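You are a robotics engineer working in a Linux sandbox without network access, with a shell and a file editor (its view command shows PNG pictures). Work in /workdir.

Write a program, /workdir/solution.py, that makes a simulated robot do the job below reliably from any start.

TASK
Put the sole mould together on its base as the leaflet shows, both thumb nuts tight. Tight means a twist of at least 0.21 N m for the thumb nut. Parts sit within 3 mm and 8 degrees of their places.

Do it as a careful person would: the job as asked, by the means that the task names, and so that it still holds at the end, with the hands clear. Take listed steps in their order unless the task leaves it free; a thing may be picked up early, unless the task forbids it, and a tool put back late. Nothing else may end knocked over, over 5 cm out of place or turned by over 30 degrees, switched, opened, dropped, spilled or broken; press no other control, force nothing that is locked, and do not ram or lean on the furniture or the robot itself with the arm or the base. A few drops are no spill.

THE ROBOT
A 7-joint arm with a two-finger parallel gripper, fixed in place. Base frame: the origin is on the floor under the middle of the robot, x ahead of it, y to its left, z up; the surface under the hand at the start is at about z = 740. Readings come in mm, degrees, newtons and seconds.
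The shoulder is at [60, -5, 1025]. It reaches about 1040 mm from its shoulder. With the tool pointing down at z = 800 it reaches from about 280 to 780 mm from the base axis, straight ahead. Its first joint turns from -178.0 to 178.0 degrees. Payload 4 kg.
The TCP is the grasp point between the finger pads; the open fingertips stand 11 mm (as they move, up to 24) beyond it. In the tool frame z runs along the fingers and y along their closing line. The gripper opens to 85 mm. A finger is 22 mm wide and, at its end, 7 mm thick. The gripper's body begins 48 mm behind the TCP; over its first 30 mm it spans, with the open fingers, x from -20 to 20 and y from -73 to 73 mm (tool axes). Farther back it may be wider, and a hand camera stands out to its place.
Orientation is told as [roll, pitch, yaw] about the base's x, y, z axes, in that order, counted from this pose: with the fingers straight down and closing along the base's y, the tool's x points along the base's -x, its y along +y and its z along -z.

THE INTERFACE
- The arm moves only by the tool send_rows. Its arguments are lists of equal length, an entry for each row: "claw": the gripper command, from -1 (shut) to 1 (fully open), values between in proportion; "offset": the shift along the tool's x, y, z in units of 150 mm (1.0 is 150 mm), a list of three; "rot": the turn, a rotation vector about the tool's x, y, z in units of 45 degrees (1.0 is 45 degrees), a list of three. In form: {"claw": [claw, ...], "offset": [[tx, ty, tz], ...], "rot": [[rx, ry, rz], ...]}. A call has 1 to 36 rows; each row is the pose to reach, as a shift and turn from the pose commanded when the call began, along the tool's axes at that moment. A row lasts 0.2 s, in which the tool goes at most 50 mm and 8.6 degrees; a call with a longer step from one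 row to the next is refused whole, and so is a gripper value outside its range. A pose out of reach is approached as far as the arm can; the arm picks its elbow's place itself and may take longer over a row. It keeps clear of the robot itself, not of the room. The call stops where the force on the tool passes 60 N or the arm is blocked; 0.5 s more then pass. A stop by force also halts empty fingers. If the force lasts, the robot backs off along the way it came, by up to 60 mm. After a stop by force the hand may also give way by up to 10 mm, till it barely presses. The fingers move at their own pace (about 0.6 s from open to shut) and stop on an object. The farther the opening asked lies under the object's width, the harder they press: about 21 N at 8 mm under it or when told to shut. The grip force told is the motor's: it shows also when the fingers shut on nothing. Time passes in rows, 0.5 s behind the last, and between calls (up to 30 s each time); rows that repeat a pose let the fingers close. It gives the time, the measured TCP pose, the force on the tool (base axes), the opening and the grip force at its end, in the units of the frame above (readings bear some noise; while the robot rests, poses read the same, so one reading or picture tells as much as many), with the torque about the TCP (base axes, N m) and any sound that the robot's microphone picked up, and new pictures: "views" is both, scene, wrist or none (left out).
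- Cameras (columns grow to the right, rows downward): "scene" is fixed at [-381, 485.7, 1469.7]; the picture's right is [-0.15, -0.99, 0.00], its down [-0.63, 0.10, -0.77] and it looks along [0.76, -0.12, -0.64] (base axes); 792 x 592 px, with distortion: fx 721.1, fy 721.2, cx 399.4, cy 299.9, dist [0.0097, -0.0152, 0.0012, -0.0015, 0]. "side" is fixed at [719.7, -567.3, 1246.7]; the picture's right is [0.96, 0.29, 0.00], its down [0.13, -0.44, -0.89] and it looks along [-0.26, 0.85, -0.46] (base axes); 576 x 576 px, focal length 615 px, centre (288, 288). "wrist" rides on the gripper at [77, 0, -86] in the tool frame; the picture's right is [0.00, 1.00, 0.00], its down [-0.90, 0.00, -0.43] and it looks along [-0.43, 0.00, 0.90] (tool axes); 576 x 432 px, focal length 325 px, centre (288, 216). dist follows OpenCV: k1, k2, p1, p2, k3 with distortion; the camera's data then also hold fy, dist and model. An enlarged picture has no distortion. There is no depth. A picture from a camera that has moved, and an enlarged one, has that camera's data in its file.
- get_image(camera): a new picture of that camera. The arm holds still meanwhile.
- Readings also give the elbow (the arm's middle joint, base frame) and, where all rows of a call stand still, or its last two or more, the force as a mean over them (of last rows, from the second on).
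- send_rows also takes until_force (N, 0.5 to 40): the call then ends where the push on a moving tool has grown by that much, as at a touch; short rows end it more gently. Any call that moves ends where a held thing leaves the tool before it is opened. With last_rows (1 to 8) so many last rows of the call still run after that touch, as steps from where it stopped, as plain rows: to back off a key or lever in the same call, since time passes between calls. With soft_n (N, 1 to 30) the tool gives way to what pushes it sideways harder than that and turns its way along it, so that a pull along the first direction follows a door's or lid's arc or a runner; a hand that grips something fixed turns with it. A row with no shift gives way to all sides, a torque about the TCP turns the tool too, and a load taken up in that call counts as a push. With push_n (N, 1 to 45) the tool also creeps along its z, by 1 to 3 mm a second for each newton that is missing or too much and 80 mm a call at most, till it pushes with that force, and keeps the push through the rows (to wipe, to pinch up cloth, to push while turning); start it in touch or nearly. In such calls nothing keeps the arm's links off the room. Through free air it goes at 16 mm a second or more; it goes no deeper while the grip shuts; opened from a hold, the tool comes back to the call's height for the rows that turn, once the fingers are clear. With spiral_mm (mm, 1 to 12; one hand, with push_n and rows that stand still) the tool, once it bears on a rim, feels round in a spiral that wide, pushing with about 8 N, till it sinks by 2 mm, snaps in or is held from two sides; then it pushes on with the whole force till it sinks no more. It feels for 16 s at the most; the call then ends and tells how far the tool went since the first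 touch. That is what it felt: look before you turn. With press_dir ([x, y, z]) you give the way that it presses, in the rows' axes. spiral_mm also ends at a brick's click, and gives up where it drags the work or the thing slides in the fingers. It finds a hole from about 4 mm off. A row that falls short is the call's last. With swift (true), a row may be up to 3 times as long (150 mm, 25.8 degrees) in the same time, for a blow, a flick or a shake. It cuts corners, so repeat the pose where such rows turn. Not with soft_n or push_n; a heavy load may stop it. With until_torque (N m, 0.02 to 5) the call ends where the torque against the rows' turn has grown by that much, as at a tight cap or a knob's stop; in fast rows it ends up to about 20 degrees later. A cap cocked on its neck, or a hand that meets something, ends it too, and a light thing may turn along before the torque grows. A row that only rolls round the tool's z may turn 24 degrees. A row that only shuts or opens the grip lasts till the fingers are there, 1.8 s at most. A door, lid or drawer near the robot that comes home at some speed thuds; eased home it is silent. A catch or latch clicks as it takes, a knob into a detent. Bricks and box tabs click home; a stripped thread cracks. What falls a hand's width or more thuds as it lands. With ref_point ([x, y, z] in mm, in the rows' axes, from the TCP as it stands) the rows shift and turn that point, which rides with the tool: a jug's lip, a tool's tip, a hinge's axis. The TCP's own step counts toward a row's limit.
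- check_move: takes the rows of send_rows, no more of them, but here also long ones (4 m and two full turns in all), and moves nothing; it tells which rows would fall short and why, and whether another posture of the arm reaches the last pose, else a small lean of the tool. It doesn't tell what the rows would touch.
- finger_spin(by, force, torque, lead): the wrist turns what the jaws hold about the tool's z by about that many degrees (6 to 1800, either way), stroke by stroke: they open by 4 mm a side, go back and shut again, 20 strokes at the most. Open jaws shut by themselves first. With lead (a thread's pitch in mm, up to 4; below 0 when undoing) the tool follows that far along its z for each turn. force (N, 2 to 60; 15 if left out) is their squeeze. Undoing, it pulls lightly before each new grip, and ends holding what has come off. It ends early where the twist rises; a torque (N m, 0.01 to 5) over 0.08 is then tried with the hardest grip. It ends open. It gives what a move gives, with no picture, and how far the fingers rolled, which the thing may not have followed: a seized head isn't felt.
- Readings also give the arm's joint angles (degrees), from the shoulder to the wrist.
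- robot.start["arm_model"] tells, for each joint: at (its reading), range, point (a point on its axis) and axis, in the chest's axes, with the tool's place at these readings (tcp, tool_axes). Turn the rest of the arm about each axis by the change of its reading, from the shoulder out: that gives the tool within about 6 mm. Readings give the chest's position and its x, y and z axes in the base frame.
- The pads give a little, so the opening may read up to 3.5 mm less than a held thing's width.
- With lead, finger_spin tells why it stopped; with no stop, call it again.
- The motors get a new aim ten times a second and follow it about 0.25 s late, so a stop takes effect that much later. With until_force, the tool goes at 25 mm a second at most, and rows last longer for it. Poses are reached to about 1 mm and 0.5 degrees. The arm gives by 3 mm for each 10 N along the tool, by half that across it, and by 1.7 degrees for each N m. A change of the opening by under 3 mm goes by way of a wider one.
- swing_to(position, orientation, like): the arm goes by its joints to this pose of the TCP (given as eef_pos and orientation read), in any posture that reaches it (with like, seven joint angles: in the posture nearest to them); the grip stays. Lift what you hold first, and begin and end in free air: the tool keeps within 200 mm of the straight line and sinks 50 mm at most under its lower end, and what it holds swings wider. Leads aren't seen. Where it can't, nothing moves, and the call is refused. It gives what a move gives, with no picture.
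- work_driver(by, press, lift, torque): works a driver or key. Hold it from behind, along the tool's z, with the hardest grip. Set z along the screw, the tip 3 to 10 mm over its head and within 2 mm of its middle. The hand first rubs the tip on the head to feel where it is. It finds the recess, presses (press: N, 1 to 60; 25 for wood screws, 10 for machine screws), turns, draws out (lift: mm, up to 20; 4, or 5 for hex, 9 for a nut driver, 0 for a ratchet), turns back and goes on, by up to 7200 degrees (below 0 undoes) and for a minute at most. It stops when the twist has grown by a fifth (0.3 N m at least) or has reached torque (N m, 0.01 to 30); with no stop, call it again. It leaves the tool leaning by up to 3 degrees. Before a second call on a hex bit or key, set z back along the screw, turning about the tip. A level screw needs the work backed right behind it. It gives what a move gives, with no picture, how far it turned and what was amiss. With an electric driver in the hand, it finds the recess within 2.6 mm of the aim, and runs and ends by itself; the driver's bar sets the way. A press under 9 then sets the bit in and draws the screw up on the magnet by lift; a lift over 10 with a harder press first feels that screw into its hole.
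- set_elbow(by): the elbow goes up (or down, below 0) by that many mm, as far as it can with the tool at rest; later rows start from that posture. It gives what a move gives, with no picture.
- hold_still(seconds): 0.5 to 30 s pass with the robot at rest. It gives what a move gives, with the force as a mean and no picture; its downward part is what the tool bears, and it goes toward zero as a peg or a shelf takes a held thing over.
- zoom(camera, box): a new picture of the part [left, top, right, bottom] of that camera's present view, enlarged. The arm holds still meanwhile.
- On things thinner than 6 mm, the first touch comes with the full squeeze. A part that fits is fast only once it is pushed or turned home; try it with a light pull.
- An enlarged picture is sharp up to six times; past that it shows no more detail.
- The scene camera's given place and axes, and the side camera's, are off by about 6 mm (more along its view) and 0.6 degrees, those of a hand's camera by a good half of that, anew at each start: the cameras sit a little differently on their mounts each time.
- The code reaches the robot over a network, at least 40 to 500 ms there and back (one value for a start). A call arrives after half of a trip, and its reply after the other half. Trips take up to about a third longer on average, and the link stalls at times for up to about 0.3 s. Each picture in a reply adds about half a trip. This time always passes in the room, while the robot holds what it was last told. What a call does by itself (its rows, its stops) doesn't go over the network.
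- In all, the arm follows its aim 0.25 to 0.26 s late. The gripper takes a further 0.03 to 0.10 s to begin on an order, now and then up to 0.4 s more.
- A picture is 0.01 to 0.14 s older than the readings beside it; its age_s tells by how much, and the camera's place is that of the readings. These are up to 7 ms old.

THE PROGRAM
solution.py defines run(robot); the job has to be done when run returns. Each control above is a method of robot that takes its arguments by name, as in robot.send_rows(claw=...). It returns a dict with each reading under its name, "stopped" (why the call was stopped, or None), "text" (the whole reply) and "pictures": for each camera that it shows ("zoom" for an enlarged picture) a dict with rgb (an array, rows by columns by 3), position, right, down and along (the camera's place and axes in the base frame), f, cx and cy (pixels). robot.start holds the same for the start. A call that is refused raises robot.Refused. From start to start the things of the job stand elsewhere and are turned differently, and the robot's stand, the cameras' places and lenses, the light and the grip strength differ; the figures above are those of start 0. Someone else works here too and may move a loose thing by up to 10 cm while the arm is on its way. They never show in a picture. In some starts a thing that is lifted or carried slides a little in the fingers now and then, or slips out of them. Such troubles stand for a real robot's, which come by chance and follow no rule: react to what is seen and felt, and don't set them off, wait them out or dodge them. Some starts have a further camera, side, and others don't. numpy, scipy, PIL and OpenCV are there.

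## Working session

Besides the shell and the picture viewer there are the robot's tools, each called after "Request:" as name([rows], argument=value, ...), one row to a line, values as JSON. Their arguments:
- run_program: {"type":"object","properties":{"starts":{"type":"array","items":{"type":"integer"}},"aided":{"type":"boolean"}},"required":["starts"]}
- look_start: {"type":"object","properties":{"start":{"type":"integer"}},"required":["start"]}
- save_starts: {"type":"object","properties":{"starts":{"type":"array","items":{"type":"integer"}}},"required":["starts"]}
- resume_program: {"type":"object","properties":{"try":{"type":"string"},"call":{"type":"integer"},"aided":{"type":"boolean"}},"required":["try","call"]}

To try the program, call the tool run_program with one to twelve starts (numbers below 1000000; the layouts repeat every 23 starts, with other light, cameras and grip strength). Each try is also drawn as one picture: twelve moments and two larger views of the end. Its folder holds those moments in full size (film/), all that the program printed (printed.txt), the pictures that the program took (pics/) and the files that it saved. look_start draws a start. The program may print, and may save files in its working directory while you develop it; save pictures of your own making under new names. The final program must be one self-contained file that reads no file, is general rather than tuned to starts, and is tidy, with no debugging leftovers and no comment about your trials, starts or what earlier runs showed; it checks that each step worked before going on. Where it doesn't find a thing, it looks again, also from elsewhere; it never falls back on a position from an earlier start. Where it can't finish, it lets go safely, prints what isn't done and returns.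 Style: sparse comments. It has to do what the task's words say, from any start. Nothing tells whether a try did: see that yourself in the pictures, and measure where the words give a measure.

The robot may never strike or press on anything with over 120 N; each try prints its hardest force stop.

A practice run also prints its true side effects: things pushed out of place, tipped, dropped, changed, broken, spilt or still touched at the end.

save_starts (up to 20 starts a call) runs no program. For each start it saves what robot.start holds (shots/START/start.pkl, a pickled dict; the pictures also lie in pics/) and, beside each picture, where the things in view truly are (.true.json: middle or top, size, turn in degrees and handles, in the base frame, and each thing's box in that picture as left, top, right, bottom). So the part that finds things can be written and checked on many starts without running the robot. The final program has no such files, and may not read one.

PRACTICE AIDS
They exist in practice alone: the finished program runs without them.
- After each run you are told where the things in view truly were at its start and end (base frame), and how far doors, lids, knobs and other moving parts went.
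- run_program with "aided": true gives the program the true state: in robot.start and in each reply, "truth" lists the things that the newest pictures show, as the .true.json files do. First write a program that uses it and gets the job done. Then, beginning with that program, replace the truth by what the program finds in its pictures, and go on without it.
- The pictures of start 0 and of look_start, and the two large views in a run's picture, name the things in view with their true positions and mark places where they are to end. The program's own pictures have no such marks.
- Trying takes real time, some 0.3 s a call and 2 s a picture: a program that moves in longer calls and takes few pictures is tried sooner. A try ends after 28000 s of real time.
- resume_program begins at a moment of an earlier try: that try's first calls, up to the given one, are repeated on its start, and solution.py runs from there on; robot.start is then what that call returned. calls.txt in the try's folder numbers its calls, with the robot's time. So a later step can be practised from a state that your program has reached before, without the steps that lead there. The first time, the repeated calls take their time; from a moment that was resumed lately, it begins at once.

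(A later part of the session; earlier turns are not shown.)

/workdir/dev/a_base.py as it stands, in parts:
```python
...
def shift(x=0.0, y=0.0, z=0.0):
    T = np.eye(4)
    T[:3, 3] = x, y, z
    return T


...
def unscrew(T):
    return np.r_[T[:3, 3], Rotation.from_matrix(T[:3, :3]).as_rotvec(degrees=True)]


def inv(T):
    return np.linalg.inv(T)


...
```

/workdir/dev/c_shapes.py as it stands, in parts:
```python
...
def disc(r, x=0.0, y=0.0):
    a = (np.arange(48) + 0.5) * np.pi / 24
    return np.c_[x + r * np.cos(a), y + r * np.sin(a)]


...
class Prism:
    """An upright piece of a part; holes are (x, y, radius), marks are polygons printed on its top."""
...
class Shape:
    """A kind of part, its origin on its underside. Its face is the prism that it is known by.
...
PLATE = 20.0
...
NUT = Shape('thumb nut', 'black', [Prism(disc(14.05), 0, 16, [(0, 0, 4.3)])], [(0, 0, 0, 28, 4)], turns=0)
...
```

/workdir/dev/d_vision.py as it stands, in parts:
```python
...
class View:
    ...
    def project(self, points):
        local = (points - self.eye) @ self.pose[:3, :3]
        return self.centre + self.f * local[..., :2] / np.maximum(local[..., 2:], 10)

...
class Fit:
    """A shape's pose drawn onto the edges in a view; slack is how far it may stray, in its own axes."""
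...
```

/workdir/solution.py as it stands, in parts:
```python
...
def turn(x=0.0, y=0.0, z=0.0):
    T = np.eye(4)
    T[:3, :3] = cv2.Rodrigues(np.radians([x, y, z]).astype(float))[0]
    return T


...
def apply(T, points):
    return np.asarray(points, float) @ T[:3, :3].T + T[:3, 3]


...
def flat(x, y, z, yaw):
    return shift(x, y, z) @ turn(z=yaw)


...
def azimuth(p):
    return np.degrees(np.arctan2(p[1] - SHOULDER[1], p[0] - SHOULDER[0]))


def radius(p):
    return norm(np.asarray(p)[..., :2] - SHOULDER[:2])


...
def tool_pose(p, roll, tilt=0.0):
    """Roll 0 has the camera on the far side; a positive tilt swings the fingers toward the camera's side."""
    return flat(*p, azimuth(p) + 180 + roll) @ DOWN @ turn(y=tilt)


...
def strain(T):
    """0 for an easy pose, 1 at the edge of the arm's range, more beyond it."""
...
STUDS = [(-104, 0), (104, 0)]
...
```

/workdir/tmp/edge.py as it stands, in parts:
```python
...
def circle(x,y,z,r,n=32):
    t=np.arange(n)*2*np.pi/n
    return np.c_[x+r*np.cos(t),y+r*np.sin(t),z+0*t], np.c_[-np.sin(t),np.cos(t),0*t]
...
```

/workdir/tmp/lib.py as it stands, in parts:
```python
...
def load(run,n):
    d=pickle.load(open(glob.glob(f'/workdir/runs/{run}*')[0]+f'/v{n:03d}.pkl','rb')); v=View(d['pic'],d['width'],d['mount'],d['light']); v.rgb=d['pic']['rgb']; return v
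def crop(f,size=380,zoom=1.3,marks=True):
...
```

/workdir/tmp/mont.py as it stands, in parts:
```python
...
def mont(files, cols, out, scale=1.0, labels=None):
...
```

```bash
cd /workdir/tmp; cat > n1.py <<'E'
from lib import *
import json
d=pickle.load(open('/workdir/runs/014_start0/state30.pkl','rb'))
base=d['things'][0][1]; print(unscrew(base), d['table'])
ims=[]
for n in (17,18):
    v=load('014',n)
    for z in (0,4,8):
        g=base@shift(-104,0,PLATE+36+z)
        f=Fit(v,NUT,g,[1,1,6,.01,.01,1],span=3)
        print(n,z,f.quality,f.seen,unscrew(inv(base@shift(-104,0,PLATE+36))@f.pose))
    ims.append(crop(f,600,2.0))
mont(ims,2,'m.png')
E
python3 n1.py
```

```text
[472.57 312.9  739.9   -0.    -0.   -42.38] 739.8979727667862
17 0 0.14091511936339524 1.0 [-0.75  0.41 -3.09 -0.   -0.    0.  ]
17 4 0.9655172413793103 1.0 [-0.66  0.95  6.83 -0.   -0.   -0.  ]
17 8 0.9741379310344829 1.0 [-0.67  0.95  6.84 -0.    0.   -0.  ]
18 0 0.248342175066313 1.0 [-1.09 -0.67 -0.3   0.   -0.    0.  ]
18 4 0.9336870026525199 1.0 [-0.74  0.85  5.72 -0.   -0.   -0.  ]
18 8 0.9336870026525199 1.0 [-0.74  0.85  5.72 -0.   -0.   -0.  ]
```

View /workdir/tmp/m.png

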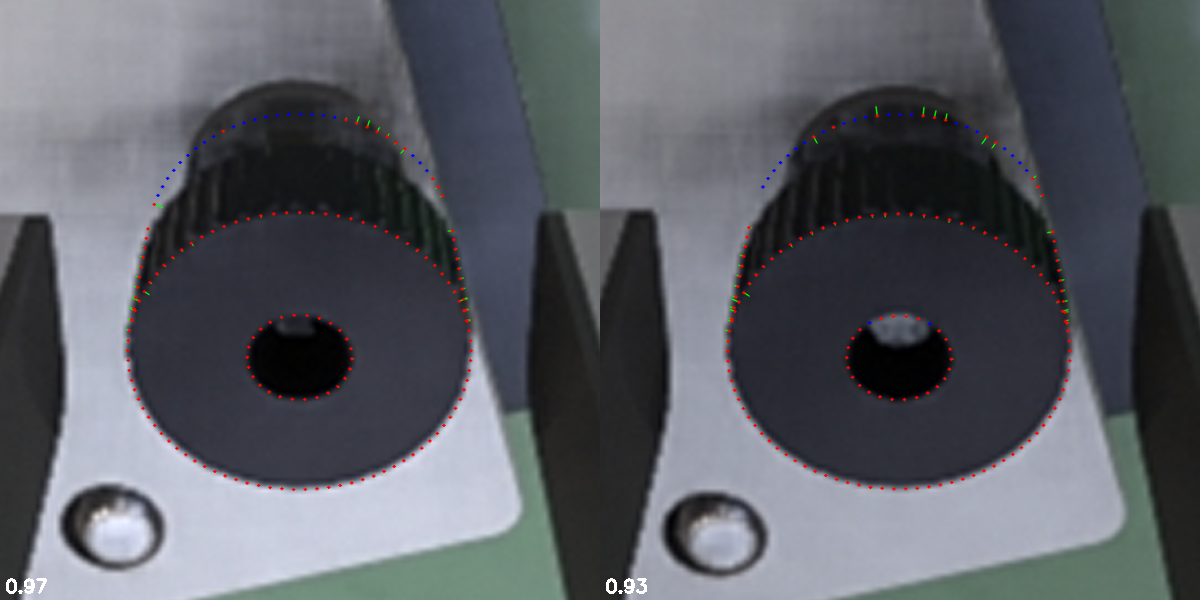

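```bash
cd /workdir; for d in runs/009* runs/013* runs/014*; do echo $d $(ls -l --time-style=+%H:%M:%S $d/solution.py $d/v000.pkl $d/printed.txt $d/film.png 2>/dev/null | awk '{print $6}'); done; cd tmp; cat > n2.py <<'E'
from lib import *
import json
for s in range(20):
    th={}
    for f in glob.glob(f'/workdir/shots/{s}/pics/*.true.json'):
        for t in json.load(open(f))['things']: th[(t['name'],tuple(t['centre']))]=t
    b=[t for t in th.values() if t['name']=='mould base'][0]
    T=flat(*b['centre'][:2],b['foot_top_z'][0],b['yaw'])
    out=[]
    for x,y in STUDS:
        p=apply(T,[x,y,PLATE+36+16])
        out.append((round(radius(p)),round(azimuth(p)),[round(max(strain(turn(z=0)@flat(*p,0)@turn(z=a)@shift(*-p)@tool_pose(p,0,tilt)) for a in (-45,0,45)),2) for tilt in (0,8,16)]))
    print(s,b['foot_top_z'][0],out, sorted(set(t['name'] for t in th.values())-{'mould base','heel insert','waist insert','ball insert','toe insert','heel core','size plug','guide pin','side frame','mould lid','sprue bush','washer','thumb nut'}))
E
python3 n2.py
```

```text
runs/009_start1 00:00:00 15:55:20 15:54:21
runs/009_start10 00:00:00 15:54:11 15:53:08
runs/009_start14 00:00:00 15:54:28 15:53:22
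runs/009_start15 00:00:00 15:55:27 15:54:32
runs/009_start19 00:00:00 15:56:16 15:55:19
runs/009_start2 00:00:00 15:54:20 15:53:19
runs/009_start5 00:00:00 15:54:15 15:53:19
runs/009_start7 00:00:00 15:54:55 15:54:27
runs/009_start9 00:00:00 15:54:56 15:54:28
runs/013_start0 00:00:00 17:13:36 16:59:49 16:59:55
runs/014_start0 00:00:00 17:21:21 17:16:00 17:18:51
0 740.0 [(510, 49, [0, 0, 0]), (547, 27, [0, 0, 0])] []
1 740.0 [(665, 61, [0, 0, 0]), (719, 44, [np.float64(1.03), np.float64(0.15), 0])] []
2 740.0 [(618, 47, [0, 0, 0]), (658, 65, [0, 0, 0])] []
3 740.0 [(604, 49, [0, 0, 0]), (676, 67, [0, 0, 0])] []
4 740.0 [(482, -60, [0, 0, np.float64(0.15)]), (565, -81, [0, 0, 0])] []
5 740.0 [(491, 35, [0, 0, np.float64(0.09)]), (616, 18, [0, 0, 0])] []
6 740.0 [(604, 41, [0, 0, 0]), (651, 59, [0, 0, 0])] []
7 740.0 [(539, 68, [0, 0, 0]), (646, 51, [0, 0, 0])] []
8 740.0 [(576, 54, [0, 0, 0]), (658, 36, [0, 0, 0])] []
9 740.0 [(677, 44, [0, 0, 0]), (469, 42, [0, 0, np.float64(0.26)])] []
10 740.0 [(567, 50, [0, 0, 0]), (582, 29, [0, 0, 0])] []
11 740.0 [(706, 42, [np.float64(0.66), 0, 0]), (498, 41, [0, 0, np.float64(0.03)])] []
12 740.0 [(613, 69, [0, 0, 0]), (558, 49, [0, 0, 0])] []
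13 740.0 [(562, 46, [0, 0, 0]), (715, 59, [np.float64(0.92), np.float64(0.04), 0])] []
14 740.0 [(502, 49, [0, 0, 0]), (545, 27, [0, 0, 0])] []
15 740.0 [(612, 52, [0, 0, 0]), (621, 33, [0, 0, 0])] []
16 740.0 [(585, 48, [0, 0, 0]), (512, 28, [0, 0, 0])] []
17 740.0 [(498, 33, [0, 0, np.float64(0.03)]), (579, 54, [0, 0, 0])] []
18 740.0 [(625, 32, [0, 0, 0]), (695, 49, [np.float64(0.35), 0, 0])] []
19 740.0 [(585, 52, [0, 0, 0]), (793, 51, [np.float64(3.2), np.float64(2.32), np.float64(1.47)])] []
```

```bash
cd /workdir/tmp; cat > n3.py <<'E'
from lib import *
d=pickle.load(open('/workdir/runs/014_start0/state30.pkl','rb'))
base=d['things'][0][1]
ims=[]
for n,x in ((10,-104),(13,104),(16,-104),(5,104),(5,-104),(11,-104)):
    v=load('014',n)
    S=Shape('s','grey',[Prism(disc(3.3),51,52,shows='top')],turns=0)
    g=base@shift(x,0,PLATE)
    f=Fit(v,S,g,span=1.5); print(n,f.quality,f.seen,unscrew(inv(g)@f.pose)[:3])
    c=v.project(apply(g,[0,0,48])); k=8
    A=np.array([[k,0,200-k*(c[0]-.5)-.5],[0,k,200-k*(c[1]-.5)-.5]])
    im=cv2.warpAffine(v.rgb[...,::-1],A,(400,400),flags=cv2.INTER_CUBIC)
    if hasattr(f,'points'):
      for u in v.project(apply(f.pose,f.points)): cv2.circle(im,tuple((((u-c)*k+200-.5)*16).astype(int).tolist()),20,(0,0,255),-1,cv2.LINE_AA,4)
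    ims.append(im)
for n in (24,27,30,33):
    try:
        v=load('013',n+8)
        ims.append(cv2.resize(v.rgb[150:400,163:413,::-1],(400,400),interpolation=cv2.INTER_CUBIC))
    except Exception as e: print(e)
mont(ims,4,'m.png')
E
python3 n3.py; grep -n "held\|== " ../runs/013_start0/printed.txt | cut -c1-120 | sed -n 11,22p
```

```text
10 0.3 1.0 [ 0.7  -0.49  0.  ]
13 0.2 1.0 [-0.61 -0.63 -0.  ]
16 0.25 1.0 [ 0.34 -0.71 -0.  ]
5 0.9 1.0 [ 0.06  0.39 -0.  ]
5 0.65 1.0 [-0.25  0.25 -0.  ]
11 0.8 1.0 [-0.52  0.2  -0.  ]
47:    ! 93 send_rows stopped in row 3: it sank and bears again, or is held from two sides; the commanded pose is now th
52:== 5 size plug 180
56:105 held    v31 q0.87 s0.66 [ 0.03  0.76  0.38  0.04 -0.84  0.  ] part [-0.73  0.53 -0.38  0.84 -0.04  0.  ] F [ 0.7 
63:== 6 guide pin 208
67:119 held    v34 q0.44 s0.70 [-0.04  0.77  0.25  0.21 -0.6  -0.  ] part [-0.56  0.63 -0.24  0.6  -0.21 -0.  ] F [-0.6 
72:== 7 guide pin 238
76:132 held    v37 q0.53 s0.65 [-0.11 -0.24  0.26 -0.49 -0.54  0.  ] part [-0.25  0.65 -0.25  0.54  0.49 -0.  ] F [ 0.  
81:== 8 guide pin 268
85:145 held    v40 q0.73 s0.65 [-0.01  1.43  0.21  0.51 -0.31  0.  ] part [-0.92  0.32 -0.2   0.31 -0.51 -0.  ] F [0.2 0
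90:== 9 guide pin 299
94:158 held    v43 q0.67 s0.78 [ 0.5  -0.24  0.35 -0.7  -0.78  0.  ] part [-0.47  0.28 -0.33  0.78  0.7  -0.  ] F [-0.5 
101:== 10 blue side frame 374
```

View /workdir/tmp/m.png

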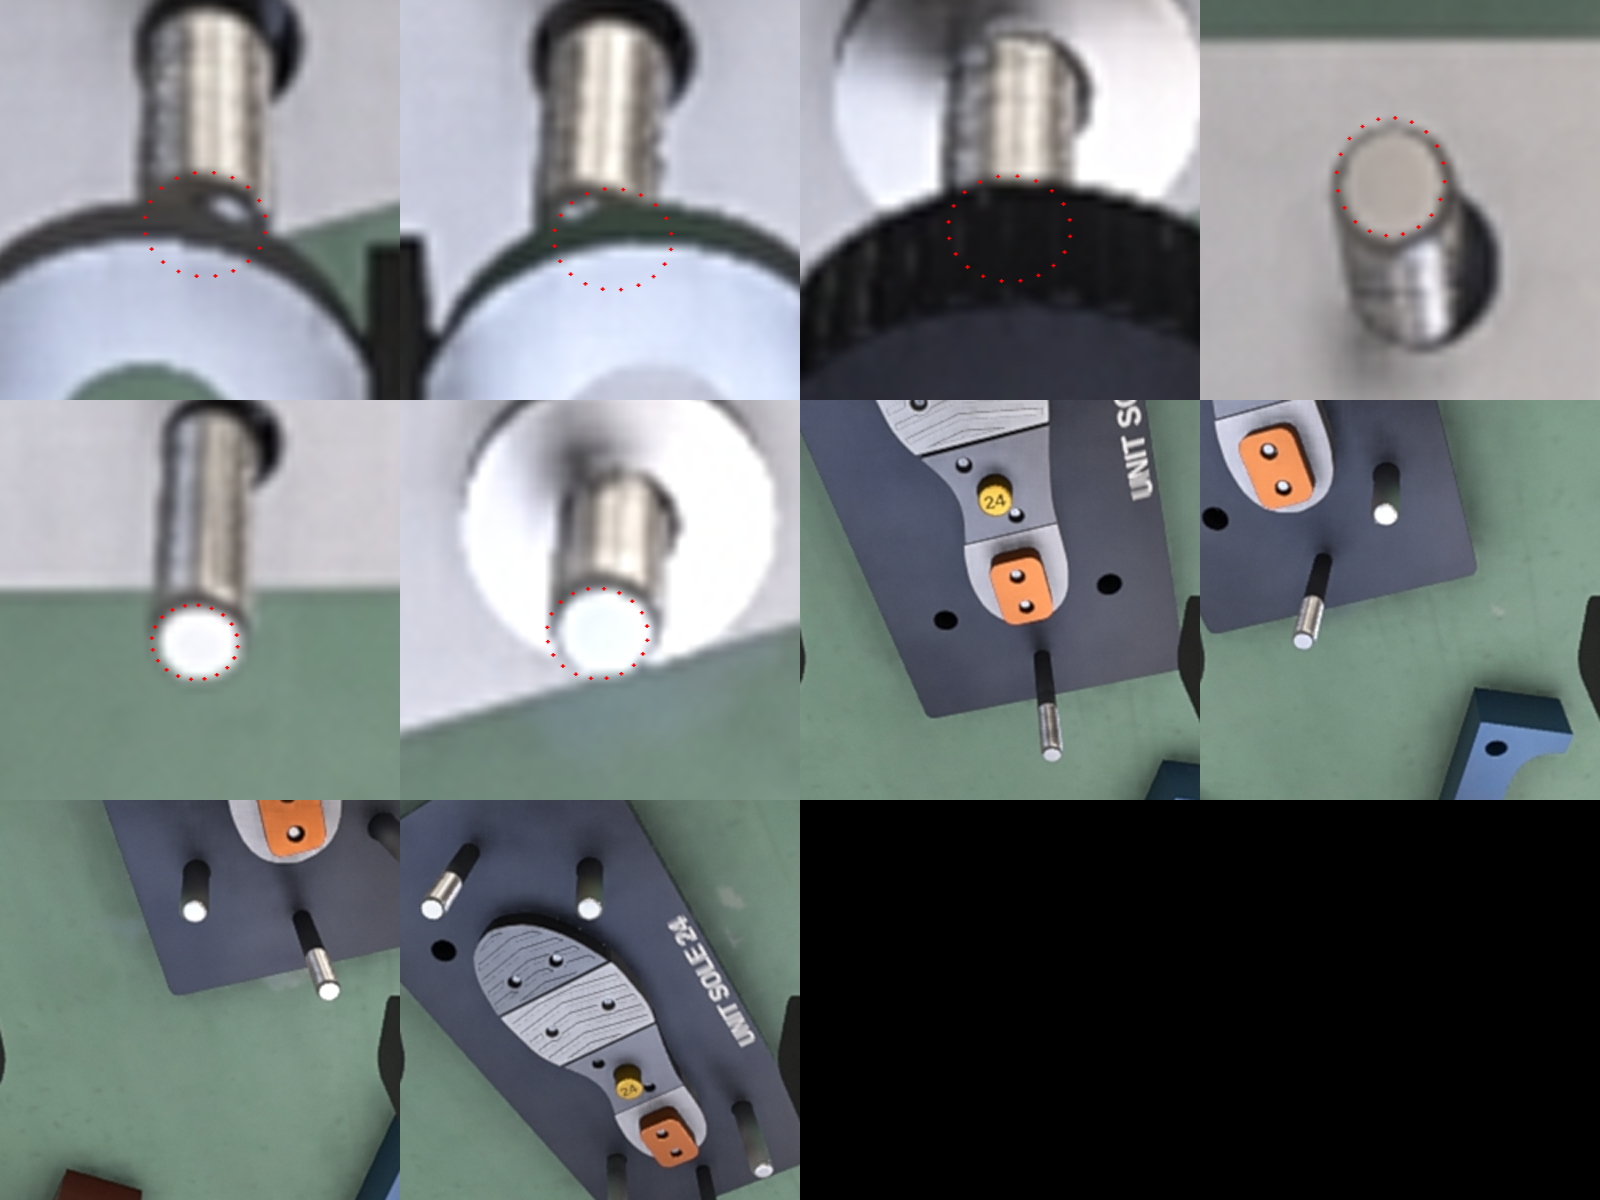

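```bash
cd /workdir; ls runs/00[1-4]*/pics | head -70; ls tmp | head -80; cat start0/pics/000_scene.json; python3 -c "
import json
for t in json.load(open('shots/0/pics/000_scene.true.json'))['things'][16:]: print(t)
"
```

```text
001_zoom.png
002_zoom.png
V.pkl
a.png
b.png
cal.py
col.py
edge.py
geo1.py
geo2.py
geo3.py
k.py
k2.py
k3.py
lib.py
m.png
m0.png
m12.png
m18.png
m6.png
mont.py
n1.py
n2.py
n3.py
o1.txt
o2.txt
rect.py
studs.py
t1.py
t2.py
t3.py
t4.py
t5.py
t6.py
t7.py
t8.py
t9.py
tab.py
v1.py
v2.py
{"position": [-381.0, 485.7, 1469.7], "right": [-0.1538, -0.9881, 0.0], "down": [-0.6319, 0.0983, -0.7688], "along": [0.7596, -0.1182, -0.6395], "f": 721.1, "cx": 399.4, "cy": 299.9, "fy": 721.2, "dist": [0.0097, -0.0152, 0.0012, -0.0015, 0], "model": "radial", "age_s": 0.082}
```

```bash
cd /workdir; find runs/00[1-7]* -name "*zoom*.png" | head -40; python3 -c "
import json
for t in json.load(open('shots/0/pics/000_scene.true.json'))['things'][15:]: print(t)
"
```

```text
runs/002_start0/pics/001_zoom.png
runs/002_start0/pics/002_zoom.png
{'name': 'washer', 'centre': [627.0, 58.0, 769.0], 'size': [22.0, 22.0, 4.0], 'yaw': -56.0, 'tilt': 0, 'foot_top_z': [767.0, 771.0], 'box': [556, 218, 569, 226]}
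```

View /workdir/runs/002_start0/pics/001_zoom.png

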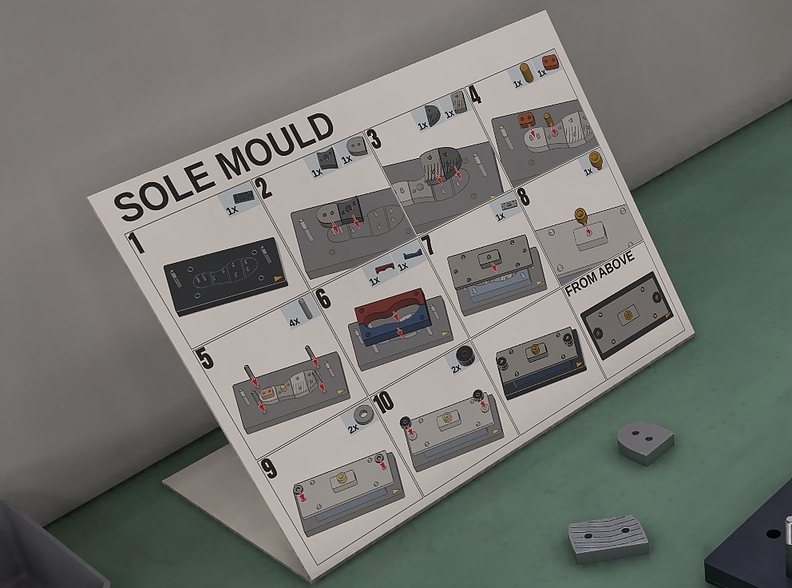

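```bash
cd /workdir; ls -d runs/*; ls runs/001*/ runs/003* runs/004* | head -60
```

```text
runs/002_start0
runs/003_start0
runs/004_start0
runs/005_start0
runs/006_start0
runs/007_start0
runs/008_start0
runs/008_start4
runs/009_start1
runs/009_start10
runs/009_start14
runs/009_start15
runs/009_start19
runs/009_start2
runs/009_start5
runs/009_start7
runs/009_start9
runs/010_start0
runs/011_start0
runs/012_start0
runs/013_start0
runs/014_start0
runs/003_start0:
calls.txt
film.png
printed.txt
solution.py

runs/004_start0:
calls.txt
film.png
log.pkl
printed.txt
solution.pyls: cannot access 'runs/001*/': No such file or directory
```

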